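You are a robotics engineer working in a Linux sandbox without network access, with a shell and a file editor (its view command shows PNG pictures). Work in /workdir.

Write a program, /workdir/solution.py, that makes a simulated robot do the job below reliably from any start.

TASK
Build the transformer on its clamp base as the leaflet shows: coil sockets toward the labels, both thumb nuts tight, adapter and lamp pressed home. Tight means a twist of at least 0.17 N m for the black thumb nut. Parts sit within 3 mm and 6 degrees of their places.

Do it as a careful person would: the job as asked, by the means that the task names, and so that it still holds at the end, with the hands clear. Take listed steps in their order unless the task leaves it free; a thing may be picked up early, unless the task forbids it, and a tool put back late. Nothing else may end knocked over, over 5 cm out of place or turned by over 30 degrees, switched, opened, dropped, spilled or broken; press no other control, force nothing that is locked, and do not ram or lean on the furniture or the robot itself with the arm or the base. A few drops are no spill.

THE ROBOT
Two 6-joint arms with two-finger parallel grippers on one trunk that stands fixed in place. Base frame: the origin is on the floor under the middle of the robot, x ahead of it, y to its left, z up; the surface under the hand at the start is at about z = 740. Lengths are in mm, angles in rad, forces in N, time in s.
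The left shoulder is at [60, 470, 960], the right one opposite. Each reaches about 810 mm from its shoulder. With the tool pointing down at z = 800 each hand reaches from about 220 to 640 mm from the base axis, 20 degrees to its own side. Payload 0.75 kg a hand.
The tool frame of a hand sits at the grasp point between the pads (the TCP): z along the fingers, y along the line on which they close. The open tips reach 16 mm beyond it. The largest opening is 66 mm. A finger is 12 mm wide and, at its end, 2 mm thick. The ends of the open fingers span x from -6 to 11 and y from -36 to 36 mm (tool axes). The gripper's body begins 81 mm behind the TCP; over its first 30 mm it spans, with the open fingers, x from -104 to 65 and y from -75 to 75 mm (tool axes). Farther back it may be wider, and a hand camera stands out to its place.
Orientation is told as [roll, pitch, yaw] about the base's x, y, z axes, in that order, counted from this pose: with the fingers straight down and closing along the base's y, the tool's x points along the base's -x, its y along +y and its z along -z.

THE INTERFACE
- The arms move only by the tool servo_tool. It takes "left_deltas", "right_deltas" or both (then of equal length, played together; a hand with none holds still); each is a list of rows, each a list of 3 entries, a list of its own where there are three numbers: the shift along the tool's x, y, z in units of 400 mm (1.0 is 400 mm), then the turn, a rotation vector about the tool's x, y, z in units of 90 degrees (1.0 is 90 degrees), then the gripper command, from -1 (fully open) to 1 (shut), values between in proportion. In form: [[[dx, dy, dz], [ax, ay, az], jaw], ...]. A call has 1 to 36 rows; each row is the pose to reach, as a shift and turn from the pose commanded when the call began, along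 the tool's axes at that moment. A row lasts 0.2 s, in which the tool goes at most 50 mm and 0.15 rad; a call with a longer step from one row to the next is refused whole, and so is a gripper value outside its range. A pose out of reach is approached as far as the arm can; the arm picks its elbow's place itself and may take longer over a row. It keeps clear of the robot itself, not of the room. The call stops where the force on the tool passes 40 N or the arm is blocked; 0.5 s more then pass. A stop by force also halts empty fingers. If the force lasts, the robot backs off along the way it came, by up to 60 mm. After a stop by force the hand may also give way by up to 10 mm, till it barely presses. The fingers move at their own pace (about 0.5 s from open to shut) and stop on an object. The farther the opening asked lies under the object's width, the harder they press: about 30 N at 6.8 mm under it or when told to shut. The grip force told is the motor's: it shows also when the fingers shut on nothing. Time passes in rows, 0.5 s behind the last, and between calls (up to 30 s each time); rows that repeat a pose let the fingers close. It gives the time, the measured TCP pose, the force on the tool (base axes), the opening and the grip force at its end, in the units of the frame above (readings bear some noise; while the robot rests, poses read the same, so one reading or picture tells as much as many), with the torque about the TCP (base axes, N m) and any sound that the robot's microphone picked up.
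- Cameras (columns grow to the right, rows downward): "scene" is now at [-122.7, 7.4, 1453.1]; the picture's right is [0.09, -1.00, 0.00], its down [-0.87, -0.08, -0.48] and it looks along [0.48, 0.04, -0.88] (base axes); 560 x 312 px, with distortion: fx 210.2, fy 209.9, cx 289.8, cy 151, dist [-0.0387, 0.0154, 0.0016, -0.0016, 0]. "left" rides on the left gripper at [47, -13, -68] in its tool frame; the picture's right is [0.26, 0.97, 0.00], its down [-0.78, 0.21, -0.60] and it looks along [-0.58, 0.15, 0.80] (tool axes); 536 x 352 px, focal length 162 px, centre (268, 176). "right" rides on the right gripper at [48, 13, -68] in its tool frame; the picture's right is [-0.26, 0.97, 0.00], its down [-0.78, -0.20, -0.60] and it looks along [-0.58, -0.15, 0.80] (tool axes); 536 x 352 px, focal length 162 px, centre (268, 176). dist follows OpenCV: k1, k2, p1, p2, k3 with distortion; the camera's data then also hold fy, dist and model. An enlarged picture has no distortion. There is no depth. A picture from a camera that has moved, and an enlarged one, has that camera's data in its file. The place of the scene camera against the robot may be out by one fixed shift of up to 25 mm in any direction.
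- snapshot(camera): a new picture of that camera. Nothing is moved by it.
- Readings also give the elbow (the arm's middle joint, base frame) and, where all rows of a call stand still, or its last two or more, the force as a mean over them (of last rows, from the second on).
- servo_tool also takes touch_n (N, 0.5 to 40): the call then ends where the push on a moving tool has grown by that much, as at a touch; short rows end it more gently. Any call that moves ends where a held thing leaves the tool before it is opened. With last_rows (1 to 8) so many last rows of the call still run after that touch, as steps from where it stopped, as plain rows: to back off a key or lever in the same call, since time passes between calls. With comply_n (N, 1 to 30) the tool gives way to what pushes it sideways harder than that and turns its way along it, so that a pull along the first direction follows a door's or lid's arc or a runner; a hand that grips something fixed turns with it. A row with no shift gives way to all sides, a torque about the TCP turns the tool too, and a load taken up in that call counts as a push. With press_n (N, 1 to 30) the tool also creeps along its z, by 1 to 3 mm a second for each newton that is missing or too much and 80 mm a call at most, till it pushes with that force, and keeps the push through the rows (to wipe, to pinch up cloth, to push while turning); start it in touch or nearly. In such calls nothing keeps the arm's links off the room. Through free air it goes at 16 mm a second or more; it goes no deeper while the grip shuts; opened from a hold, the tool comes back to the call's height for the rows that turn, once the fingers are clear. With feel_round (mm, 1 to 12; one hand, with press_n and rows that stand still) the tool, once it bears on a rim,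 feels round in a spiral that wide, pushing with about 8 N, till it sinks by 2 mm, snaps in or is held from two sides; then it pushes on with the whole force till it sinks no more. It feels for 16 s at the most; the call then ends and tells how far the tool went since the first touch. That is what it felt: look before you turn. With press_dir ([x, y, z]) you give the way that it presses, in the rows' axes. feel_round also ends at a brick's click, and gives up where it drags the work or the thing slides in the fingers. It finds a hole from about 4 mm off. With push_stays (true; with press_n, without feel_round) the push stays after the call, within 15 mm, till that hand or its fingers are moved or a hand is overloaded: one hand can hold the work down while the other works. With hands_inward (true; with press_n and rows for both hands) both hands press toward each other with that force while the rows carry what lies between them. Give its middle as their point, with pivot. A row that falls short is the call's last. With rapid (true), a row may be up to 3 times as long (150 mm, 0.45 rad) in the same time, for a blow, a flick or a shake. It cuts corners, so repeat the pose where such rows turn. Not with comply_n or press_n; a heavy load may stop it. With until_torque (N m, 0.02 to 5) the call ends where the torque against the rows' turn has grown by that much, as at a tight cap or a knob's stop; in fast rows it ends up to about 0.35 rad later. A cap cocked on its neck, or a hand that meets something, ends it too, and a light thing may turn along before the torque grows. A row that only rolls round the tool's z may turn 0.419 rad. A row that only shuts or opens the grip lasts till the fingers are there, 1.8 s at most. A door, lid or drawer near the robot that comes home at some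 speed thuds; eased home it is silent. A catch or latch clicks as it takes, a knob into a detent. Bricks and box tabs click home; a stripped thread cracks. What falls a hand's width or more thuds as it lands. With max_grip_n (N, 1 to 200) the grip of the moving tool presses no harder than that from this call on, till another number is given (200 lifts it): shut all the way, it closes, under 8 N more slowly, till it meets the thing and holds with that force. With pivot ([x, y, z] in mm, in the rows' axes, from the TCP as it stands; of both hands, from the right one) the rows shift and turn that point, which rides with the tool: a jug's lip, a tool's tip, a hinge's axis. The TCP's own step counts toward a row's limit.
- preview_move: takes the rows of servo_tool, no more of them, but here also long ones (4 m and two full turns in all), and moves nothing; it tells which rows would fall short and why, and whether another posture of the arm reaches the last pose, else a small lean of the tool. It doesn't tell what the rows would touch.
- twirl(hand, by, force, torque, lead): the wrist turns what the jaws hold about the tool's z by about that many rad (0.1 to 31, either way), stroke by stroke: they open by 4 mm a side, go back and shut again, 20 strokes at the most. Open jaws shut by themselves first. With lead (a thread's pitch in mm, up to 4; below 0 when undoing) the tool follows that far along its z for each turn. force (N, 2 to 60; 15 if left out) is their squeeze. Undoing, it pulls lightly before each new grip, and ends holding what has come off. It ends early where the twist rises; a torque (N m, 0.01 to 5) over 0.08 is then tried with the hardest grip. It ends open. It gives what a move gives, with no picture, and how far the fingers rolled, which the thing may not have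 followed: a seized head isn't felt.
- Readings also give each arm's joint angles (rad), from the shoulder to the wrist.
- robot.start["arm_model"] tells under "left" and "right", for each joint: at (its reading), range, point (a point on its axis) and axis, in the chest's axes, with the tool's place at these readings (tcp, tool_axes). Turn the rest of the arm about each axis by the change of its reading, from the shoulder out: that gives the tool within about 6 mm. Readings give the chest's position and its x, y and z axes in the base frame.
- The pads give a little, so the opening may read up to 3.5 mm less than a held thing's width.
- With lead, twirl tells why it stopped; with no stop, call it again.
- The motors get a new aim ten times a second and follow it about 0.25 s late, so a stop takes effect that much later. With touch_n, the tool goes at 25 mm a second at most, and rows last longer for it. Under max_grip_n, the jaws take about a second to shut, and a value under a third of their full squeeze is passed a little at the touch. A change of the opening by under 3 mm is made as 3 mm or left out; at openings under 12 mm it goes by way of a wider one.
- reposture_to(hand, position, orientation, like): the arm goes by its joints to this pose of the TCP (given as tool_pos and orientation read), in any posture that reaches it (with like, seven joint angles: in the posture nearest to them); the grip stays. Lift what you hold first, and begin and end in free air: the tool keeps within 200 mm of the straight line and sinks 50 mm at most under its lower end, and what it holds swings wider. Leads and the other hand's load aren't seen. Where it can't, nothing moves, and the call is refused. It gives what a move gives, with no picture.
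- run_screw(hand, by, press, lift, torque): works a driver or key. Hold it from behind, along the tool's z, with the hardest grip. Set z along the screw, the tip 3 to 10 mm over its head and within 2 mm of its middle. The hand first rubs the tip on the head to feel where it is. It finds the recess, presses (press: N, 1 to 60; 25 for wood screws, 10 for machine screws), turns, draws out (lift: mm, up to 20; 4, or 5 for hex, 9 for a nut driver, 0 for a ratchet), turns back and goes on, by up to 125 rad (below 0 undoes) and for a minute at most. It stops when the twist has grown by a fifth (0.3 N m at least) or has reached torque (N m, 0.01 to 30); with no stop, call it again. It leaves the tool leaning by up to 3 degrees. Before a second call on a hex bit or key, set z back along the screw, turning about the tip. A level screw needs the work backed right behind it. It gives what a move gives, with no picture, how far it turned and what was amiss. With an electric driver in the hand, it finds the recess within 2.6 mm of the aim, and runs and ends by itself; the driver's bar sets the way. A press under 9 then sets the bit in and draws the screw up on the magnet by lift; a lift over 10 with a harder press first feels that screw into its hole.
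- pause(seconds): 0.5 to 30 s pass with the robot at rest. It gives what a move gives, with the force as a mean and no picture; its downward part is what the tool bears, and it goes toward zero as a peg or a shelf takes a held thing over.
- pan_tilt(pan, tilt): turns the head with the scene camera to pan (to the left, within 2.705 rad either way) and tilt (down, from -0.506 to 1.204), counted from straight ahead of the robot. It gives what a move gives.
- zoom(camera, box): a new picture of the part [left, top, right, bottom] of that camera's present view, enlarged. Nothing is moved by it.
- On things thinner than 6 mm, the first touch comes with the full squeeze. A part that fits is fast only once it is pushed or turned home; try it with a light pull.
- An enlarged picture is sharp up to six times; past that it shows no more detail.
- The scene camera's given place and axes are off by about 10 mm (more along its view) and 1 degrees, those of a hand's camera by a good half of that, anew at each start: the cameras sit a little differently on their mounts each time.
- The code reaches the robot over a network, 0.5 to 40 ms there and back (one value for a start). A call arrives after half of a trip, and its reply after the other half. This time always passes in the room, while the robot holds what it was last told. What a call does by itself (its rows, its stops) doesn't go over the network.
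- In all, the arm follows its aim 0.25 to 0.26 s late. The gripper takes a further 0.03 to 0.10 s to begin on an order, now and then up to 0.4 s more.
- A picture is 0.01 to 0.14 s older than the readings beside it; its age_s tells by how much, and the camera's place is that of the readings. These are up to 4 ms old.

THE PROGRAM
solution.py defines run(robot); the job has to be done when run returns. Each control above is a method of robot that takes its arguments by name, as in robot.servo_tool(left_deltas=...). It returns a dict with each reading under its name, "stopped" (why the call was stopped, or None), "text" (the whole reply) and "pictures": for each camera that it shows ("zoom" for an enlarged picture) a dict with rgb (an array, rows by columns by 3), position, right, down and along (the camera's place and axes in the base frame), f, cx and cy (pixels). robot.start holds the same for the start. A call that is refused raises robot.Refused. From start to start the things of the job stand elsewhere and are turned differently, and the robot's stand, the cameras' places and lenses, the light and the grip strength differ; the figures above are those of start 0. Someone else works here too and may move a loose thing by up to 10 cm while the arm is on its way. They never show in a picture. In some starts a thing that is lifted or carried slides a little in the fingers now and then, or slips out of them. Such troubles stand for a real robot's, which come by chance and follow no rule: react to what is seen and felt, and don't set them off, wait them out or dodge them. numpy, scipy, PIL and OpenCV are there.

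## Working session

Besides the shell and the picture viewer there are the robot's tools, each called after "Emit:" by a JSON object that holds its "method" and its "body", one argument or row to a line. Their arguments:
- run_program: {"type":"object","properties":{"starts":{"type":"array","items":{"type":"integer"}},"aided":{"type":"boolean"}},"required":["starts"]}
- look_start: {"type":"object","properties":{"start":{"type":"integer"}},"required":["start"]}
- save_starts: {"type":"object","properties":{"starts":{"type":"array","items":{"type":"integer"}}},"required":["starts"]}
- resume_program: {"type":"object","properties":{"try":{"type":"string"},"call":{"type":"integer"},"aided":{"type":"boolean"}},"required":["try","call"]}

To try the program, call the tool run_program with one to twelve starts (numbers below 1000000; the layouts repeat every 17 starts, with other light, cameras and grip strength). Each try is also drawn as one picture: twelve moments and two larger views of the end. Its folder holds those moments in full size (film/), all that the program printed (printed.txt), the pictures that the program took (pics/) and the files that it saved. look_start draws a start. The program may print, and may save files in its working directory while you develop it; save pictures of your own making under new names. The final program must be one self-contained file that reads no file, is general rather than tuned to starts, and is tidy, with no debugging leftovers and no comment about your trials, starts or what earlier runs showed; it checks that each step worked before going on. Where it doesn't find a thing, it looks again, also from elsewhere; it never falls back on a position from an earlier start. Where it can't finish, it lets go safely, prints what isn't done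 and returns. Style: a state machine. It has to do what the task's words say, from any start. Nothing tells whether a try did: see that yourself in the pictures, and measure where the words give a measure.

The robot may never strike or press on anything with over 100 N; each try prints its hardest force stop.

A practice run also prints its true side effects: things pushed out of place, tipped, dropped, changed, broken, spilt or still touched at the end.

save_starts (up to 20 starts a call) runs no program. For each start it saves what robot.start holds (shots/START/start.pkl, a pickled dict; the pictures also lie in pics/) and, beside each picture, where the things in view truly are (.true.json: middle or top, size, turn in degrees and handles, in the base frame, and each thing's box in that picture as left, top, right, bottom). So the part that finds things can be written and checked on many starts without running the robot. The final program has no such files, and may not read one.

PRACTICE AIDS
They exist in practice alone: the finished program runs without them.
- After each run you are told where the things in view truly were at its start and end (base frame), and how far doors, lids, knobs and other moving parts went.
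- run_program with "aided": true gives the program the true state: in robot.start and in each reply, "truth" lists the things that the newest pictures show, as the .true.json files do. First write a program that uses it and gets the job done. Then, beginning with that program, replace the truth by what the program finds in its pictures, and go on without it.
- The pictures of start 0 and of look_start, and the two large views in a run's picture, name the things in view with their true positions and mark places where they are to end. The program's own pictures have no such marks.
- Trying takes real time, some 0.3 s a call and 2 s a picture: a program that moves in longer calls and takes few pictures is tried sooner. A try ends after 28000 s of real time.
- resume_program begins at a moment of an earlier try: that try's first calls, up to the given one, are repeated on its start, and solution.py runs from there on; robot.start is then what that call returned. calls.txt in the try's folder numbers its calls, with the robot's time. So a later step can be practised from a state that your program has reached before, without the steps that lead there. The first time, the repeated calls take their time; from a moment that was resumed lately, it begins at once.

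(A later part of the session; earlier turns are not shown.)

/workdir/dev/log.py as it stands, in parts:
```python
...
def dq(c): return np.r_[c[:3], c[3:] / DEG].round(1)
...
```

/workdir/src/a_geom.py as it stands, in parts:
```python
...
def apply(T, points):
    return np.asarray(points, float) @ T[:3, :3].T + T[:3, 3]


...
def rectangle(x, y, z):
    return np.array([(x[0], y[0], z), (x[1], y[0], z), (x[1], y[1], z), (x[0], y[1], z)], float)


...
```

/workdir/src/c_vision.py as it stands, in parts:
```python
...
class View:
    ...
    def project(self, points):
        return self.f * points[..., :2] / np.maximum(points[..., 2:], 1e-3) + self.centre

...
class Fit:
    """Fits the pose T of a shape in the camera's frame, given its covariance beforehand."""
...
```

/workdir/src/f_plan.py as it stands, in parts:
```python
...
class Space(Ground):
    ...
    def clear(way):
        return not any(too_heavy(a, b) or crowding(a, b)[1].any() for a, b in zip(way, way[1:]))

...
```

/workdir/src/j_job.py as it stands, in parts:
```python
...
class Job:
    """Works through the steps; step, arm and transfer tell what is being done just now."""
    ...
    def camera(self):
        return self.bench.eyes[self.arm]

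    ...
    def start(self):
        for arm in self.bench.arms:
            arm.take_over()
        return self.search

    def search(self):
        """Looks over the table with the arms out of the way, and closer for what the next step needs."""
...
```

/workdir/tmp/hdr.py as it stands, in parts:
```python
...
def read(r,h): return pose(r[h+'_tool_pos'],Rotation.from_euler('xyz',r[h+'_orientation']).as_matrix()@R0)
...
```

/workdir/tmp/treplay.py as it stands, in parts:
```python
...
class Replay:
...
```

```bash
cd /workdir && head -75 runs/060_start150/trace.txt | cut -c1-160; tail -12 runs/060_start150/trace.txt | cut -c1-160
```

```text
[0 0s] == start (0)
[2 2s] == search (2)
[15 10s]    locate scene board False 1.2 [481.6 -39.3 749.   -0.   -0.  -90. ] 0.66
[15 10s]    fit s board ok n414 s0.66 v1.00 m1 [-0.5 -0.1  1.5 -0.   0.  -0. ]
[15 10s]    locate scene leaflet False 1.13 [834.9  70.  740.   -0.   -0.  -90. ] 0.82
[15 10s]    fit s leaflet ok n125 s0.84 v1.00 m1 [-3.9 -0.2  3.1  0.1  0.2  0. ]
[15 10s]    locate scene base False 1.45 [466.4 -23.1 749.   -0.   -0.  -90. ] 0.74
[15 10s]    fit s base ok n855 s0.74 v1.00 m0 [-0.2  0.   0.3 -0.  -0.1  0. ]
[15 10s]    locate scene red coil False 1.47 [ 599.1 -305.1  769.2    3.9    7.4   59.9] 0.69
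[15 10s]    fit s red coil ok n200 s0.69 v1.00 m0 [ 0.8 -0.3 -0.8  0.   0.  -0. ]
[15 10s]    locate scene blue coil False 1.27 [ 462.5 -282.9  771.    -0.    -0.   -90. ] 0.66
[15 10s]    fit s blue coil ok n263 s0.66 v1.00 m0 [ 0.9 -0.4 -1.1  0.  -0.1  0. ]
[15 10s]    locate scene bar False 1.55 [535.9 162.4 764.   -0.   -0.  -89.7] 0.78
[15 10s]    fit s bar ok n357 s0.79 v1.00 m1 [ 0.6  0.1 -0.7  0.  -0.5  0. ]
[15 10s]    locate scene core False 1.29 [319.  119.2 784.   -0.    0.   90. ] 0.68
[15 10s]    fit s core ok n271 s0.68 v1.00 m0 [-0.4 -0.1  0.7 -0.   0.  -0. ]
[15 10s]    locate scene yoke False 1.53 [613.4  84.2 750.    0.    0.   90. ] 0.72
[15 10s]    fit s yoke ok n110 s0.72 v1.00 m0 [ 0.6  0.1 -0.6 -0.  -0.  -0. ]
[15 10s]    locate scene lamp False 1.24 [ 303.7 -284.2  753.8   35.7   77.3   94.1] 0.64
[15 10s]    fit s lamp ok n118 s0.65 v1.00 m1 [ 2.2 -1.6 -4.  -0.2 -0.1 -0. ]
[15 10s]    locate scene adapter False 1.23 [ 491.5 -356.7  753.5   97.3  -34.7  -46. ] 0.68
[15 10s]    fit s adapter ok n95 s0.67 v1.00 m0 [ 1.5 -0.8 -1.8 -0.  -0.2 -0. ]
[15 10s]    locate scene thumb nut False 1.57 [ 362.2 -274.5  756.5    0.     0.    20. ] 0.79
[15 10s]    fit s thumb nut ok n70 s0.78 v1.00 m0 [ 0.4 -0.2 -0.6  0.  -0.  -0.4]
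[15 10s]    locate scene thumb nut False 1.54 [322.4 -31.2 747.5   0.    0.   20. ] 0.79
[15 10s]    fit s thumb nut ok n69 s0.79 v1.00 m0 [-0.2  0.1  0.3 -0.  -0.   0.4]
[18 34s]    fit r fingers ok n130 s0.55 v1.00 m6 [-1.8 -2.7 -1.4 -0.7  1.2  0.7]
[18 34s]    fit r base ok n296 s0.61 v0.98 m5 [-20.5   7.5  -3.4   1.5   0.1  -0.4]
[18 34s]    fit r board ok n180 s0.75 v0.60 m2 [ 1.1 -0.2 -0.6 -0.2  0.4  0. ]
[19 34s]    fit r base ok n1032 s0.73 v0.98 m4 [-1.2  0.1  1.2  0.5  0.4  0.1]
[22 37s]    fit r fingers ok n133 s0.55 v1.00 m1 [ 0.  -0.   0.1 -0.3  0.1  0.3]
[22 37s]    fit r base ok n299 s0.62 v1.00 m14 [-4.1  6.2  3.9  1.2  0.7 -0.1]
[22 37s]    fit r board ok n111 s0.76 v0.67 m2 [-0.4 -0.7  1.3  0.4  0.1 -0.2]
[23 37s]    fit r base ok n754 s0.69 v1.00 m7 [-1.  -0.5  1.7  0.3  0.4 -0.1]
[26 42s]    fit r fingers ok n130 s0.54 v1.00 m4 [-0.  -0.2  0.1  0.3  0.4  0.3]
[26 42s]    fit r base ok n289 s0.58 v0.83 m8 [ 4.1 -2.4  2.6 -0.6 -0.5  0. ]
[26 42s]    fit r board ok n197 s0.76 v0.58 m2 [ 1.3 -0.4 -1.7 -0.3  0.1  0. ]
[27 42s]    fit r base ok n896 s0.70 v0.86 m1 [ 0.  -0.4  0.  -0.3 -0.1 -0.1]
[31 50s]    fit l fingers ok n146 s0.44 v1.00 m27 [-7.6 -1.2 -0.7  2.4  2.2 -0.3]
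[31 50s]    fit l base ok n287 s0.59 v1.00 m7 [ -6.7 -15.9  10.4  -1.5  -1.   -4. ]
[31 50s]    fit l board ok n136 s0.75 v0.47 m6 [ 2.6 -1.3 -3.  -0.6 -0.7 -0.3]
[32 50s]    fit l base ok n1070 s0.73 v1.00 m8 [-0.3 -0.2  1.  -0.8 -0.5 -0.3]
[35 54s]    fit l fingers ok n142 s0.47 v1.00 m5 [-0.1 -0.  -0.2  0.8 -0.4  0.1]
[35 54s]    fit l base JUMP n284 s0.62 v1.00 m104 [-10.8 -10.1  -1.   -3.6   2.2   0. ]
[35 54s]    fit l board ok n92 s0.69 v0.59 m6 [-0.6  0.6  0.4  0.9  0.1 -0.2]
[36 54s]    fit l base ok n780 s0.76 v1.00 m21 [-1.1  2.1  3.4  0.8  1.1  0.3]
[39 58s]    fit l fingers ok n146 s0.49 v1.00 m4 [-0.  -0.  -0.   0.4  0.6  0.1]
[39 58s]    fit l base ok n326 s0.60 v0.94 m18 [ 3.3  6.4  1.   0.7 -0.8  0.3]
[39 58s]    fit l board ok n195 s0.72 v0.61 m10 [ 3.2  0.9 -3.2  0.2 -0.6 -0.1]
[40 58s]    fit l base ok n952 s0.69 v0.94 m6 [ 0.6  0.5 -0.6  0.1 -0.7 -0.1]
[40 58s] == check (141)
[40 58s] == choose (141)
[40 58s] core left at [302.6 122.5 784.7   0.9   1.8  87. ] grasp [ 35.    3.5  31.8 105.7 105.7 -35.9] rest False
[40 58s] == approach (143)
[43 63s]    fit l core ok n286 s0.78 v1.00 m24 [ 7.8  6.2 -3.9  1.  -3.8  1.1]
[43 63s] == choose (148)
[43 63s] core left at [307.3 126.2 784.2  -0.9  -1.2  87.6] grasp [ -35.    -2.2   32.2 -110.4  110.4   29.6] rest False
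[43 63s] == approach (148)
[47 73s]    fit l core JUMP n390 s0.75 v1.00 m40 [-11.4  -2.    1.8   1.6   6.2  -0.8]
[47 73s] == choose (159)
[47 73s] core left at [301.6 125.1 785.1   2.1   0.7  87.2] grasp [ 35.    3.5  31.8 105.7 105.7 -35.9] rest False
[47 73s] == approach (159)
[51 84s]    fit l core ok n257 s0.80 v1.00 m2 [ 7.6  1.8 -3.1 -0.7 -3.8  0.4]
[51 84s] == choose (169)
[51 84s] core left at [309.  126.6 784.4  -1.4  -1.7  87.6] grasp [ -35.    -3.5   31.8 -105.7  105.7   35.9] rest False
[51 84s] == approach (169)
[55 94s]    fit l core JUMP n345 s0.74 v1.00 m43 [-12.1  -2.9   1.6   1.4   6.7  -0.9]
[55 94s] == choose (179)
[55 94s] core left at [303.  125.1 785.2   1.8   0.5  87.1] grasp [ 35.    3.5  31.8 105.7 105.7 -35.9] rest False
[55 94s] == approach (180)
[59 105s]    fit l core ok n246 s0.79 v1.00 m3 [ 6.5  1.9 -3.2 -0.6 -3.4  0.5]
[59 105s] == choose (193)
[59 105s] core left at [309.4 126.6 784.4  -1.4  -1.8  87.6] grasp [ -35.    -3.5   31.8 -105.7  105.7   35.9] rest False
[59 105s] == approach (193)
[63 115s]    fit l core JUMP n353 s0.71 v1.00 m44 [-12.3  -3.1   1.7   1.4   6.6  -1. ]
[197 450s] == choose (560)
[197 450s] core left at [303.7 124.1 785.4   1.7   0.3  87. ] grasp [ 35.    3.5  31.8 105.7 105.7 -35.9] rest False
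[197 450s] == approach (560)
[201 460s]    fit l core ok n247 s0.79 v1.00 m1 [ 5.1  1.  -1.7 -0.7 -3.   0.3]
[201 460s] == choose (572)
[201 460s] core left at [308.7 125.1 784.3  -1.1  -1.6  87.3] grasp [ -35.    -3.5   31.8 -105.7  105.7   35.9] rest False
[201 460s] == approach (572)
[205 471s]    fit l core JUMP n336 s0.73 v1.00 m38 [-10.1  -2.    2.3   1.3   5.9  -0.7]
[205 471s] == choose (583)
[205 471s] == give_up (583)
[205 471s] == finish (583)
[207 478s] == report (591)
```

```bash
cd /workdir && ls runs/060_start150/fits | grep jpg | sed -n 1,24p | tr '\n' ' '; rm -f tmp/a.png; F=runs/060_start150/fits; python tools.py tmp/a.png 3 0.62 $F/0030_left.jpg $F/0031_left.jpg $F/0034_left.jpg $F/0035_left.jpg $F/0043_left.jpg $F/0047_left.jpg; python tmp/treplay.py 060_start150 060_start149 060_start151
```

```text
0015_scene.jpg 0018_right.jpg 0019_right.jpg 0022_right.jpg 0023_right.jpg 0026_right.jpg 0027_right.jpg 0031_left.jpg 0032_left.jpg 0035_left.jpg 0036_left.jpg 0039_left.jpg 0040_left.jpg 0043_left.jpg 0047_left.jpg 0051_left.jpg 0055_left.jpg 0059_left.jpg 0063_left.jpg 0067_left.jpg 0071_left.jpg 0075_left.jpg 0079_left.jpg 0083_left.jpg 060_start150 base error [0.4 2.1] sd [2.2 2.2]
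   left root [ 1.2 -2.4  1.5 -0.   0.2  0. ] joints [ 0.2  0.2  0.3 -0.8  1.3 -4.3] cam [ 4.5  2.4  3.4 -2.3 -0.5 -1. ]
   right root [-0.7  2.3  2.1 -0.1  0.1  0.1] joints [ 0.7  0.3 -0.4 -2.   0.   0.4] cam [ 2.7  1.7  0.4 -0.7 -0.5  0.7]
060_start149 base error [3.2 2.6] sd [2.2 2.2]
   left root [ 0.7 -0.5  2.2  0.2  0.1 -0. ] joints [-0.2  0.2 -0.4  1.3  0.4  1.3] cam [-3.1 -0.3  8.3 -1.2  0.4 -0.7]
   right root [-1.1  0.4  0.2 -0.1 -0.   0.1] joints [ 0.7  0.3 -0.1 -0.8 -2.2 -0.4] cam [ 3.2  0.6 -1.4 -0.6 -0.1 -0.3]
060_start151 base error [ 3.3 -1.2] sd [2.2 2.2]
   left root [ 0.8 -1.3  0.2  0.1 -0.  -0. ] joints [-0.3  0.2 -0.2  1.6 -0.3 -0.3] cam [-3.6 -2.9  6.5  0.4  0.5  0.1]
   right root [-0.6  1.5  2.1 -0.1  0.1  0.1] joints [ 1.   0.3  0.1 -3.6 -0.8 -5.2] cam [-3.4 -2.2  2.1  0.  -0.4  0.4][ WARN:0@0.007] global loadsave.cpp:275 findDecoder imread_('runs/060_start150/fits/0030_left.jpg'): can't open/read file: check file path/integrity
Traceback (most recent call last):
  File "/workdir/tools.py", line 16, in <module>
    sheet(sys.argv[4:],sys.argv[1],int(sys.argv[2]),float(sys.argv[3]))
    ~~~~~^^^^^^^^^^^^^^^^^^^^^^^^^^^^^^^^^^^^^^^^^^^^^^^^^^^^^^^^^^^^^^
  File "/workdir/tools.py", line 6, in sheet
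    if scale!=1: im=cv2.resize(im,None,fx=scale,fy=scale,interpolation=cv2.INTER_CUBIC if scale>1 else cv2.INTER_AREA)
                    ~~~~~~~~~~^^^^^^^^^^^^^^^^^^^^^^^^^^^^^^^^^^^^^^^^^^^^^^^^^^^^^^^^^^^^^^^^^^^^^^^^^^^^^^^^^^^^^^^^
cv2.error: OpenCV(4.12.0) /io/opencv/modules/imgproc/src/resize.cpp:4208: error: (-215:Assertion failed) !ssize.empty() in function 'resize'
```

```bash
cd /workdir && rm -f tmp/a.png; F=runs/060_start150/fits; python tools.py tmp/a.png 3 0.7 $F/0031_left.jpg $F/0035_left.jpg $F/0039_left.jpg $F/0018_right.jpg $F/0043_left.jpg $F/0047_left.jpg; grep -h "fit [lr] fingers" runs/060_*/trace.txt runs/059_*/trace.txt | awk '$2+0<62' | awk '{print $4,$7,$8,$10}' | sort | awk '{s[$1]=s[$1]" "$3"/"$4} END{for(k in s) print k, s[k]}' | sed 's/s0\././g' | cut -c1-900
```

```text
l  .49/m2 .48/m1 .50/m6 .50/m1 .57/m4 .56/m13 .51/m4 .48/m0 .49/m1 .50/m0 .53/m2 .49/m2 .53/m2 .59/m5 .49/m4 .53/m1 .54/m1 .54/m2 .55/m2 .56/m0 .52/m1 .55/m2 .56/m2 .57/m2 .51/m6 .55/m1 .55/m5 .47/m5 .55/m2 .58/m2 .53/m3 .55/m1 .57/m2 .44/m27 .49/m4 .56/m4 .64/m5 .56/m1 .54/m7 .58/m2 .50/m15 .60/m2 .54/m7 .57/m6 .52/m6 .52/m3 .69/m5 .60/m1 .61/m3 .56/m0 .72/m5 .52/m9 .55/m3 .58/m1 .58/m0 .59/m5 .67/m1 .70/m8 .58/m0 .57/m5 .69/m1 .71/m4 .67/m1 .52/m21 .61/m1 .68/m1 .56/m2 .71/m1 .71/m1 .68/m1 .70/m1
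r  .51/m2 .52/m4 .51/m1 .51/m1 .54/m4 .55/m6 .49/m1 .52/m8 .55/m1 .58/m8 .54/m2 .49/m1 .63/m4 .55/m1 .58/m2 .51/m9 .55/m0 .56/m3 .58/m0 .58/m1 .61/m3 .53/m4 .54/m1 .57/m0 .65/m3 .40/m5 .67/m3 .57/m0 .61/m2 .67/m4 .44/m9 .55/m0 .62/m0 .52/m4 .62/m1 .65/m5 .60/m0 .67/m1 .50/m17 .58/m1 .68/m5 .60/m3 .74/m4 .59/m0 .60/m0 .61/m1 .42/m51 .59/m0 .59/m0 .61/m8 .61/m4 .64/m2 .66/m5 .65/m1 .66/m1 .57/m4 .65/m1 .65/m8 .65/m0 .66/m0 .72/m1 .67/m3 .70/m0 .72/m0 .71/m7 .68/m0 .70/m0 .73/m6 .72/m0
```

View /workdir/tmp/a.png

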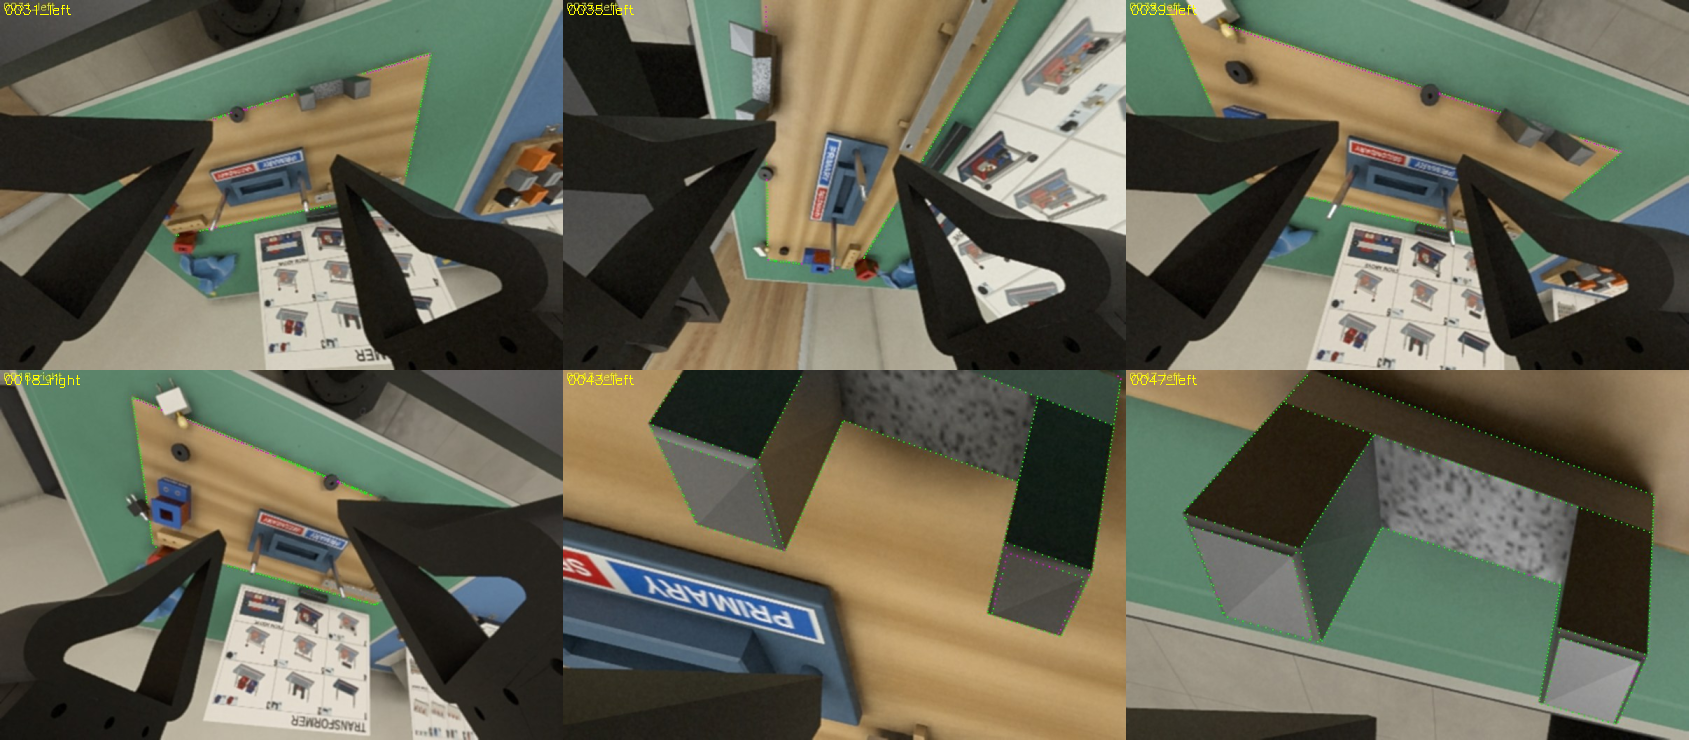

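```bash
cd /workdir && cat > tmp/t84.py <<'EOF'
import sys
runs=sys.argv[1:]; sys.argv=sys.argv[:1]
__name__='x'
exec(open('/workdir/tmp/treplay.py').read())
recs=[]
def say_fit(s,camera,view,node,f,m):
    if not hasattr(node,'kind'): recs.append((camera.name,view,f,m))
for run in runs:
    recs.clear(); rb=Replay(run); job=Job(rb)
    try: job.start(); job.search()
    except StopIteration as e: print(e)
    pickle.dump([(n,v.rgb.astype(np.float16),v.f,v.centre,f.expected,f.covariance,f.T,f.support,m) for n,v,f,m in recs],open(f'/workdir/tmp/fing_{run}.pkl','wb'))
    ims=[]
    for k,(n,v,f,m) in enumerate(recs):
        if k%3: continue
        print(run,n,'s%.2f m%.0f'%(f.support,m),dq(f.change))
        for seed in range(1,8):
            g=Fit(v,f.shape,f.expected,f.covariance,f.blockers,seed=seed); print('     s%.2f n%.0f'%(g.support,g.count),dq(g.change))
        im=np.clip(v.rgb*1.5,0,255).astype(np.uint8)[...,::-1]; im=cv2.resize(im,None,fx=1.5,fy=1.5)
        for p,w in zip(v.project(apply(f.T,f.edge.local)),f.weight):
            x,y=((p+.5)*1.5-.5).round().astype(int); cv2.rectangle(im,(x,y),(x+1,y+1),(0,255,0) if w>.5 else (255,0,255),-1)
        ims.append(im)
    cv2.imwrite('/workdir/tmp/a.png',np.hstack(ims))
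EOF
rm -f tmp/a.png; python tmp/t84.py 060_start150; grep -n "def fingers" -A32 src/b_parts.py
```

```text
060_start150 right s0.55 m6 [ 3.  -1.2  1.4 -0.1  1.4 -0.7]
     s0.54 n138 [ 3.  -1.2  1.2 -0.2  1.4 -0.9]
     s0.52 n132 [ 3.  -1.2  1.4 -0.1  1.4 -0.7]
     s0.53 n131 [ 3.  -1.1  1.6 -0.1  1.5 -0.5]
     s0.52 n132 [ 3.  -1.2  1.4 -0.1  1.5 -0.7]
     s0.53 n134 [ 3.  -1.2  1.4 -0.1  1.5 -0.7]
     s0.53 n132 [ 3.  -1.2  1.4 -0.1  1.5 -0.7]
     s0.52 n133 [ 3.  -1.2  1.4 -0.1  1.5 -0.7]
060_start150 left s0.44 m27 [ 5.6 -5.4  0.7 -0.7  3.2  0.3]
     s0.49 n150 [ 5.5 -5.5  1.1 -0.8  3.2  0.3]
     s0.51 n152 [ 5.4 -5.5  1.4 -0.8  3.2  0.2]
     s0.52 n154 [ 5.4 -5.5  1.3 -0.8  3.2  0.2]
     s0.44 n145 [ 5.8 -5.2  0.1 -0.7  3.1  0.4]
     s0.52 n151 [ 5.4 -5.6  1.4 -0.8  3.2  0.2]
     s0.51 n154 [ 5.4 -5.5  1.3 -0.8  3.2  0.2]
     s0.52 n154 [ 5.4 -5.6  1.4 -0.9  3.2  0.2]
156:def fingers(opening):
157-    """The fingers as the hand's camera sees them."""
158-    solids = []
159-    for side in SIDES:
160-        tip, slim, wide, root = (finger_section(z, side, opening) for z in (16.4, -20, -48, -78))
161-        knuckle = [(3 + 26 * np.cos(a), side * (opening / 2 + y), -54 + 26 * np.sin(a))
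162-                   for a in np.arange(12) * 30 * DEG for y in (7, 30)]
163-        solids += [Solid(np.vstack([tip, slim]), "finger"), Solid(np.vstack([slim, wide])),
164-                   Solid(np.vstack([root, knuckle]))]
165-    return Shape(solids, step=0.8)
166-
167-
168-HAND_BODY = Shape([box((-17, 31), (-76, 76), (-101, -77)), box((-41, 35), (-35, 35), (-220, -101)),
169-                   box((-116, -41), (-21, 21), (-141, -99)), box((31, 64), (-26, 26), (-101, -66))])
170-LIMB = Shape([box((-35, 35), (-35, 35), (-30, 330))])
171-
172-
173-def box_skin(x, y, z, step=12.5):
174-    """Points on the faces of a box, but for the face toward the wrist."""
175-    ticks = [np.linspace(a, b, int(np.ceil((b - a) / step)) + 1) for a, b in (x, y, z)]
176-    grid = np.array(list(itertools.product(*ticks)))
177-    return grid[np.isin(grid[:, 0], x) | np.isin(grid[:, 1], y) | (grid[:, 2] == z[1])]
178-
179-
180-@functools.lru_cache(64)
181-def hand_skin(side, opening):
182-    """Points on the hand, and the room in mm that each must keep."""
183-    parts = []
184-    for z in (16.4, 13, 9, 4, -2, -8, -15, -22, -30, -39, -48, -58, -68):
185-        for finger in SIDES:
186-            ring = finger_section(z, finger, opening)
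187-            if z < 0:
188-                ring = np.vstack([ring, (ring + np.roll(ring, 1, 0))[1:] / 2])
```

View /workdir/tmp/a.png

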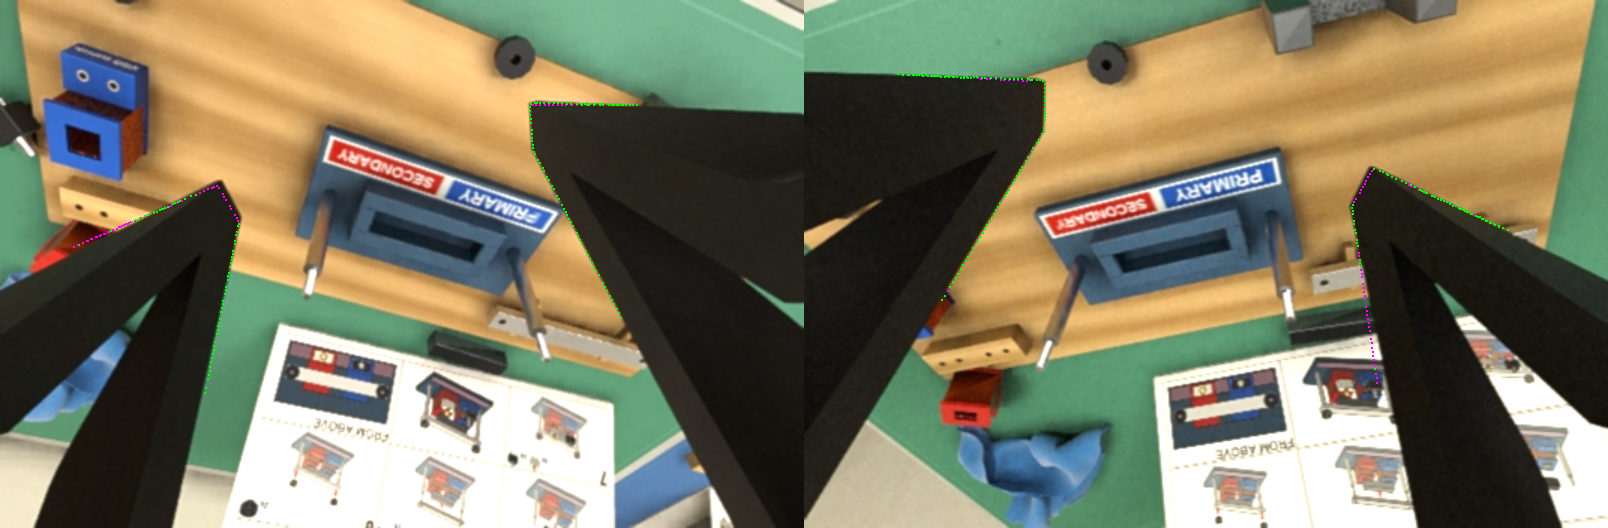

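```bash
cd /workdir; wc -l src/*; cat src/i_bench.py
```

```text
   221 src/a_geom.py
   193 src/b_parts.py
   221 src/c_vision.py
   122 src/d_belief.py
   365 src/e_arm.py
   429 src/f_plan.py
    64 src/g_eyes.py
   200 src/h_search.py
   264 src/i_bench.py
   680 src/j_job.py
  2759 total


# ---------------------------------------------------------------------------
# The bench: arms, cameras and things as the robot believes them to be
# ---------------------------------------------------------------------------

PADS = pose(FINGERTIP - 5 * UP)


def sliding(held, shift, angle):
    """The covariance of a part, held at a pose in the tool's frame, that slides (mm) and turns (degrees)."""
    across = adjoint(inv(held) @ PADS)
    return across @ spread((shift, shift / 6, shift), (angle / 4, angle, angle / 6)) @ across.T


class Bench:
    """Moves the arms among the things, and keeps the belief in step with what the cameras show."""

    WORK_AREA = np.array([(x, y, z) for x, z in ((190, 740), (740, 900)) for y in (-450, 490)])

    def __init__(self, robot):
        self.robot, self.belief = robot, Belief()
        self.arms = [Arm(robot, side, self.belief) for side in SHOULDERS]
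        self.eyes = {arm: Camera(robot, arm.side, arm.camera) for arm in self.arms}
        self.head = Camera(robot, "scene", Node(self.belief, None, np.eye(4), spread(1, 1)))
        self.things = [Thing(self.belief, name, kind) for name, kind in (
            ("board", BOARD), ("leaflet", LEAFLET), ("base", BASE), ("red coil", RED_COIL), ("blue coil", BLUE_COIL),
            ("bar", BAR), ("core", CORE), ("yoke", YOKE), ("lamp", LAMP), ("adapter", ADAPTER),
            ("thumb nut", NUT), ("thumb nut", NUT))]
        self.board, self.leaflet, self.base = self.things[:3]
        for thing in self.things:
            thing.haunts += [(self.board, T, spread((2, 2, 0.3), (0.5, 0.5, 2))) for T in STORAGE.get(thing.kind, ())]
        self.decoys = []  # (kind, point) of finds that a closer look did not bear out

    def others(self, *skipped):
        """The known things that are not in a hand."""
        held = [arm.load for arm in self.arms]
        return [thing for thing in self.things if thing.known and thing not in skipped and thing not in held]

    def arms_near(self, point):
        """Both arms, the nearer one first."""
        return sorted(self.arms, key=lambda arm: norm(arm.root.place[:3, 3] - point))

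    # Moving

    def go(self, arm, T):
        """Takes the tool to T along a free path."""
        arm.travel(plan_path(Space(self.others()), arm, arm.posture_for(T)))

    def rise(self, arm, least=35.0):
        """Lifts the hand: an empty one along its pads, a loaded one straight up until its load comes clear."""
        across = arm.place[:3, 1]
        way = unit(UP - across[2] * across)
        if arm.load:
            skin, way = apply(arm.load.place, arm.load.kind.skin), UP
            least = max(least, (Space(self.others()).grown(skin, 3) - skin[:, 2]).max() + 10)
        heights = np.linspace(0, least, int(least / 8) + 2)[1:]
        arm.follow([raised(arm.posture, height, way) for height in heights], dwell=1)

    def park(self, arm):
        T = pose((300, SHOULDERS[arm.side][1], 1080), TOOL_DOWN)
        if norm(arm.place[:3, 3] - T[:3, 3]) > 50:
            self.go(arm, T)

    def make_room_for(self, arm):
        for other in self.arms:
            if other is not arm:
                self.park(other)

    def view_from(self, arm, point, distance, yaw, leans=(0, 15, 30, 45), ahead=0.3):
        """Brings the hand's camera to look at a point, from the robot's side or by yaw degrees from its own.

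        leans: tilts of the hand to try.  ahead: how far beyond the fingertips the point is to be seen.
        Returns whether the arm can do that."""
        space = Space(self.others())
        for farther, lean in itertools.product((1, 1.25, 1.6), leans):
            R = rot_z(-yaw * DEG * np.sign(SHOULDERS[arm.side][1])) @ rot_y(-lean * DEG) @ TOOL_DOWN
            spot = apply(arm.camera.local, farther * distance * unit(UP - ahead * Y_AXIS))
            q = arm.posture_for(pose(point - R @ spot, R))
            points, room = body(arm, q[None], FULL_OPENING)
            if strain(q) < 0.8 and not space.cramped(points, np.maximum(room + 6, 18)).any():
                self.make_room_for(arm)
                arm.travel(plan_path(space, arm, q))
                if arm.jaw < FULL_OPENING:
                    arm.set_jaw(FULL_OPENING)
                return True
        return False

    # Seeing

    def blockers(self, camera, skipped):
        """What may hide the node skipped from a camera."""
        found = [(thing.shape, thing.place, 0.7) for thing in self.things
                 if thing.known and thing.root.known and thing not in (skipped, self.board)]
        for arm in self.arms:
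            own = camera is self.eyes[arm]
            if skipped is not arm.tool:
                found.append((fingers(round(arm.opening)), arm.place, 1.2 if own else 4))
            if not own:
                _, elbow, wrist, _ = chain(arm.posture)
                found.append((HAND_BODY, arm.place, 8))
                for a, b in ((np.zeros(3), elbow), (elbow, wrist)):
                    axes = Rotation.align_vectors([b - a], [UP])[0].as_matrix()
                    found.append((LIMB, arm.root.place @ pose(a, axes), 12))
        back = inv(camera.node.place)
        return [(shape, back @ T, margin) for shape, T, margin in found]

    def fit(self, camera, view, node, shape=None, least=0.3):
        """Corrects the belief if the view shows a thing about where it is expected.

        Returns the share of its edges that were found: 0 if that is under least, None if it is hidden."""
        T, _, covariance = self.belief.link(camera.node, node)
        covariance, blockers = covariance + self.fit_error(T), self.blockers(camera, node)
        fit = Fit(view, shape or node.shape, T, covariance, blockers)
        if any(node is arm.load and camera is self.eyes[arm] for arm in self.arms):
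            slid = Fit(view, node.shape, T, covariance + sliding(node.local, 3, 4), blockers, seed=1)
            if slid.support > fit.support + 0.04:
                fit = slid
        if fit.support < 0.5 and fit.in_plain_view and not shape:
            wider = Fit(view, node.shape, T, 3 * covariance + spread(4, 2), blockers, seed=1)
            if wider.support > max(fit.support + 0.15, 0.55) and wider.in_plain_view:
                fit = wider
        surprise = fit.change @ np.linalg.solve(covariance, fit.change)
        say_fit(self, camera, view, node, fit, surprise)  #dev
        if fit.count < 15 or fit.support < np.interp(surprise, (30, 100), (least, 0.5)):
            return 0 if fit.in_plain_view else None
        if surprise > 30:
            if fit.count < 120 and fit.visible < 0.6:
                return None
            self.blame(camera, node, fit.change)
        self.take_in(camera, node, fit)
        return fit.support

    @staticmethod
    def fit_error(T):
        """The error that remains in the fit of a thing at T in a camera's frame, most of it in depth."""
        sight = inv(T)[:3, 3]
        return spread(0.15 + 0.0003 * norm(sight), 0.25) + np.pad(0.005 ** 2 * np.outer(sight, sight), (0, 3))

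    def take_in(self, camera, node, fit):
        self.belief.correct(self.belief.link(camera.node, node)[1], fit.information, fit.pull, self.fit_error(fit.T))

    def blame(self, camera, node, change):
        """Makes room in the belief for an unforeseen change: the thing has moved, or a hand is not where it seems."""
        hands = [arm.tool for arm in self.arms if (camera is self.eyes[arm]) != (node is arm.load)]
        for culprit in [node] + (hands if not isinstance(node.parent, Thing) else []):
            local = adjoint(inv(culprit.place) @ node.place) @ change
            if culprit in (self.board, self.leaflet, self.base):
                local[2:5] = 0
            culprit.doubt(np.outer(local, local))

    def measure(self, camera, things, framed=None, least=0.3):
        """Fits the things in one picture that holds them all, or those framed."""
        view = camera.look_at(np.vstack([apply(thing.place, thing.shape.corners) for thing in framed or things]))
        return [self.fit(camera, view, thing, least=least) for thing in things]

    def measure_assembly(self, camera, framed, held=()):
        """Fits the base, all that is built on it and what is held over it, in one picture."""
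        self.base.doubt(spread((0.3, 0.3, 0), (0, 0, 0.15)))
        things = [thing for thing in self.others() if thing.root is self.base]
        things = [*held, *sorted(things, key=lambda thing: thing is not self.base)]
        return dict(zip(things, self.measure(camera, things, framed)))

    def find_load(self, arm):
        """Searches for a held part that has slid or swung round between the pads; returns whether it is seen."""
        camera, part, angles = self.eyes[arm], arm.load, np.arange(-120, 121, 20)
        swings = [PADS @ pose(rotation=rot_y(angle * DEG)) @ inv(PADS) @ part.local for angle in angles]
        view = camera.look_at(np.vstack([apply(arm.place @ held, part.shape.corners) for held in swings]))
        blockers, doubt = self.blockers(camera, part), self.belief.link(camera.node, part)[2]
        fits = [Fit(view, part.shape, inv(arm.camera.local) @ held, doubt + sliding(held, 5, 10), blockers)
                for held in swings]
        ratings = [fit.support * (fit.count > 25) for fit in fits]
        say('   swings', np.round(ratings, 2))  #dev
        if max(ratings) > max(ratings[len(angles) // 2] + 0.1, 0.5):
            part.put(arm.tool, swings[np.argmax(ratings)], doubt)
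        part.doubt(sliding(part.local, 6, 15))
        return self.fit(camera, view, part) != 0

    def lay_on_ground(self, thing):
        """Takes in that a loose thing lies flat if it seems to lie nearly so, and never within the table."""
        if thing.parent:
            return
        kind, middle = thing.kind, pose(thing.shape.middle)
        tip = tipping(kind, thing.place[:3, :3], kind.rests)
        level = thing.place @ middle @ pose(rotation=turn(tip)) @ inv(middle)
        T, flat = Ground(self.others(thing)).settle(kind, level, thing.middle[2])
        if flat and norm(tip) < 5 * DEG and abs(T[2, 3] - level[2, 3]) < 3.5:
            thing.tie(T, spread((1000, 1000, 0.3), (0.3, 0.3, 1000), T))
        skin = apply(thing.place, kind.skin)
        sunk = (Ground([self.board]).under(skin) - skin[:, 2]).max()
        if 0 < sunk < 3:
            thing.local = shifted(thing.local, sunk * UP)

    def locate(self, camera, view, thing, favourites=()):
        """Searches a whole view for a thing, at last also on top of the others; returns whether it is there."""
        thing.known = False
        ground = Ground([other for other in self.others(self.leaflet) if other.root.known])
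        for on_things, enough in ((False, 0.62), (True, 0.8))[:2 if self.base.known and thing.kind.grips else 1]:
            search = Search(view, camera.node.place, thing.kind, ground, self.blockers(camera, thing), on_things)
            rating, T, covariance, fit = search.best(
                self.belief.link(self.board if self.board.known else None, camera.node)[2],
                [*favourites, *((node.place @ T, covariance) for node, T, covariance in thing.haunts if node.known)],
                [point for kind, point in self.decoys if kind is thing.kind],
                [(other.shape, inv(thing.place) @ other.place) for other in self.others() if other.root is thing])
            say('   locate', camera.name, thing.name, on_things, round(rating, 2), T is not None and pq(T), fit and round(fit.support, 2))  #dev
            if rating > enough:
                thing.known, thing.seen_closely = True, camera is not self.head
                thing.put(None, T, covariance + spread((60, 60, 0), (0, 0, 20), T))
                self.take_in(camera, thing, fit)
                self.fit(camera, view, thing)
                break
        return thing.known

    def locate_near(self, arm, thing, point, reach, favourites=()):
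        """Searches for a thing around a point through a hand's camera."""
        camera = self.eyes[arm]
        area = point + reach * np.array([(x, y, z) for x in SIDES for y in SIDES for z in (-0.1, 0.3)])
        view = camera.panorama(area, 2.5 * norm(point - arm.camera.place[:3, 3]))
        return self.locate(camera, view, thing, favourites)

    def aim_head(self, pan, tilt):
        self.robot.pan_tilt(pan=pan, tilt=tilt)
        told = View(self.robot.snapshot(camera="scene")["pictures"]["scene"]).told
        self.head.node.put(None, told, spread(15, 1.2))

    def survey(self):
        """Checks the loose things in the head camera's view, and searches it for those that are missing."""
        view = self.head.panorama(self.WORK_AREA, 1150)
        for thing in self.others():
            if not thing.parent:
                thing.doubt(spread((2, 2, 0), (0, 0, min(2, 100 / thing.shape.radius)), thing.place))
                seen = self.fit(self.head, view, thing)
                thing.known = seen is None or seen > 0.45
        for thing in self.things:
            if not thing.known and self.locate(self.head, view, thing) and thing is self.base:
                self.board.flip(HALF_TURN[int(thing.place[:3, 1] @ self.board.place[:3, 1] < 0)])

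    def hunt(self, thing):
        """Searches for a thing through the hands' cameras, also behind what hides it from the head."""
        behind = self.base.place[:3, 3] + (80, 0, 0) if self.base.known else np.array([500, 0, BOARD_TOP])
        for arm in self.arms:
            side = np.sign(SHOULDERS[arm.side][1])
            points = np.array([behind + (0, 60 * side, 0), (520, 280 * side, BOARD_TOP),
                               (330, 280 * side, BOARD_TOP), (330, 60 * side, BOARD_TOP)])
            for point, yaw in zip(points, (90, 45, 90, 90)):
                if self.view_from(arm, point, 270, yaw) and self.locate_near(arm, thing, point, 140):
                    return True
        return False

    def see_fingers(self, arm):
        camera, shape = self.eyes[arm], fingers(round(arm.opening, 1))
        self.fit(camera, camera.look_at(apply(arm.place, shape.point), 12), arm.tool, shape)

    def calibrate(self, arm):
        """Learns where the hand and its camera truly are from views of the fingers, the base and the board."""
        camera, point = self.eyes[arm], self.base.place[:3, 3] + (-20, 30 * np.sign(SHOULDERS[arm.side][1]), 40)
        for distance, yaw in ((340, 35), (290, 90), (280, 0)):
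            if self.view_from(arm, point, distance, yaw, ahead=0):
                wide = camera.enlarge(camera.size / 2, 1)
                camera.balance(wide["rgb"])
                self.see_fingers(arm)
                if self.fit(camera, View(wide, camera.gain), self.base):
                    self.fit(camera, View(wide, camera.gain), self.board)
                    self.measure(camera, [self.base])
```

```bash
cd /workdir; cat src/d_belief.py
```

```text
# ---------------------------------------------------------------------------
# What the robot believes: a tree of poses under one Kalman filter
# ---------------------------------------------------------------------------

class Belief:
    """The joint covariance of all the nodes."""

    def __init__(self):
        self.nodes, self.covariance = [], np.zeros((0, 0))

    def add(self, node, covariance):
        self.nodes.append(node)
        self.covariance = np.pad(self.covariance, (0, 6))
        self.covariance[-6:, -6:] = covariance
        return slice(len(self.covariance) - 6, len(self.covariance))

    def slope(self, node):
        """How a node's pose, in world axes, follows the filter's state."""
        J = np.zeros((6, len(self.covariance)))
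        while node:
            J[:, node.slot] = node.slope()
            node = node.parent
        return J

    def link(self, origin, node):
        """The pose of node as seen from origin, its slope and its covariance."""
        H = adjoint(inv(node.place)) @ (self.slope(node) - self.slope(origin))
        covariance = H @ self.covariance @ H.T + spread(0.01, 0.005)
        return (inv(origin.place) if origin else np.eye(4)) @ node.place, H, covariance

    def correct(self, H, information, pull, floor):
        """Takes in a fit; floor is the error that no number of edge points removes."""
        soften = np.linalg.inv(np.eye(6) + information @ floor)
        information, pull = soften @ information, soften @ pull
        cross = self.covariance @ H.T
        gain = cross @ np.linalg.inv(np.eye(6) + information @ H @ cross)
        self.covariance -= gain @ information @ cross.T
        self.covariance = (self.covariance + self.covariance.T) / 2
        change = gain @ pull
        for node in self.nodes:
            node.shift(change[node.slot])


class Node:
    """A pose, given in the frame of its parent."""

    def __init__(self, belief, parent, local, covariance):
        self.belief, self.parent, self.local = belief, parent, local
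        self.slot = belief.add(self, covariance)

    @property
    def place(self):
        return self.parent.place @ self.local if self.parent else self.local

    def slope(self):
        return adjoint(self.place)

    def shift(self, change):
        self.move_axes(nudge(np.eye(4), change))

    def flip(self, R):
        self.move_axes(pose(rotation=R))

    def move_axes(self, T):
        """Moves the node by T; its doubt stays the same as seen from its parent."""
        A, P = adjoint(inv(T)), self.belief.covariance
        self.local = self.local @ T
        P[self.slot] = A @ P[self.slot]
        P[:, self.slot] = P[:, self.slot] @ A.T

    def doubt(self, covariance):
        self.belief.covariance[self.slot, self.slot] += covariance

    def fade(self, kept, covariance):
        """Lets the node's pose relax toward its parent's, and renews its scatter."""
        self.local = nudge(np.eye(4), kept * change_between(np.eye(4), self.local))
        self.belief.covariance[self.slot] *= kept
        self.belief.covariance[:, self.slot] *= kept
        self.doubt((1 - kept ** 2) * covariance)

    def hang_on(self, parent):
        """Changes the parent and keeps the place."""
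        self.local, H, _ = self.belief.link(parent, self)
        self.parent = parent
        P = self.belief.covariance
        P[self.slot] = H @ P
        P[:, self.slot] = P @ H.T

    def tie(self, local, covariance):
        """Takes in that the node can only be near a certain pose in its parent's frame."""
        firmness = np.linalg.inv(covariance)
        H = self.belief.link(self.parent, self)[1]
        self.belief.correct(H, firmness, firmness @ change_between(self.local, local), np.zeros((6, 6)))

    def put(self, parent, local, covariance):
        """Starts afresh from a new pose."""
        self.fade(0, covariance)
        self.parent, self.local = parent, local


class Thing(Node):
    """An object on the table. It hangs on a hand while it is held, and on its holder once it is built in."""

    def __init__(self, belief, name, kind):
        super().__init__(belief, None, np.eye(4), spread(1, 1))
        self.name, self.kind, self.known, self.seen_closely = name, kind, False, False
        self.haunts = []  # (node, pose on it, covariance): places where it may stand but could not have fallen to rest

    @property
    def shape(self):
        return self.kind.shape

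    @property
    def root(self):
        """The lowest of the things that it is built on."""
        return self.parent.root if isinstance(self.parent, Thing) else self

    @property
    def middle(self):
        return apply(self.place, self.shape.middle)
```

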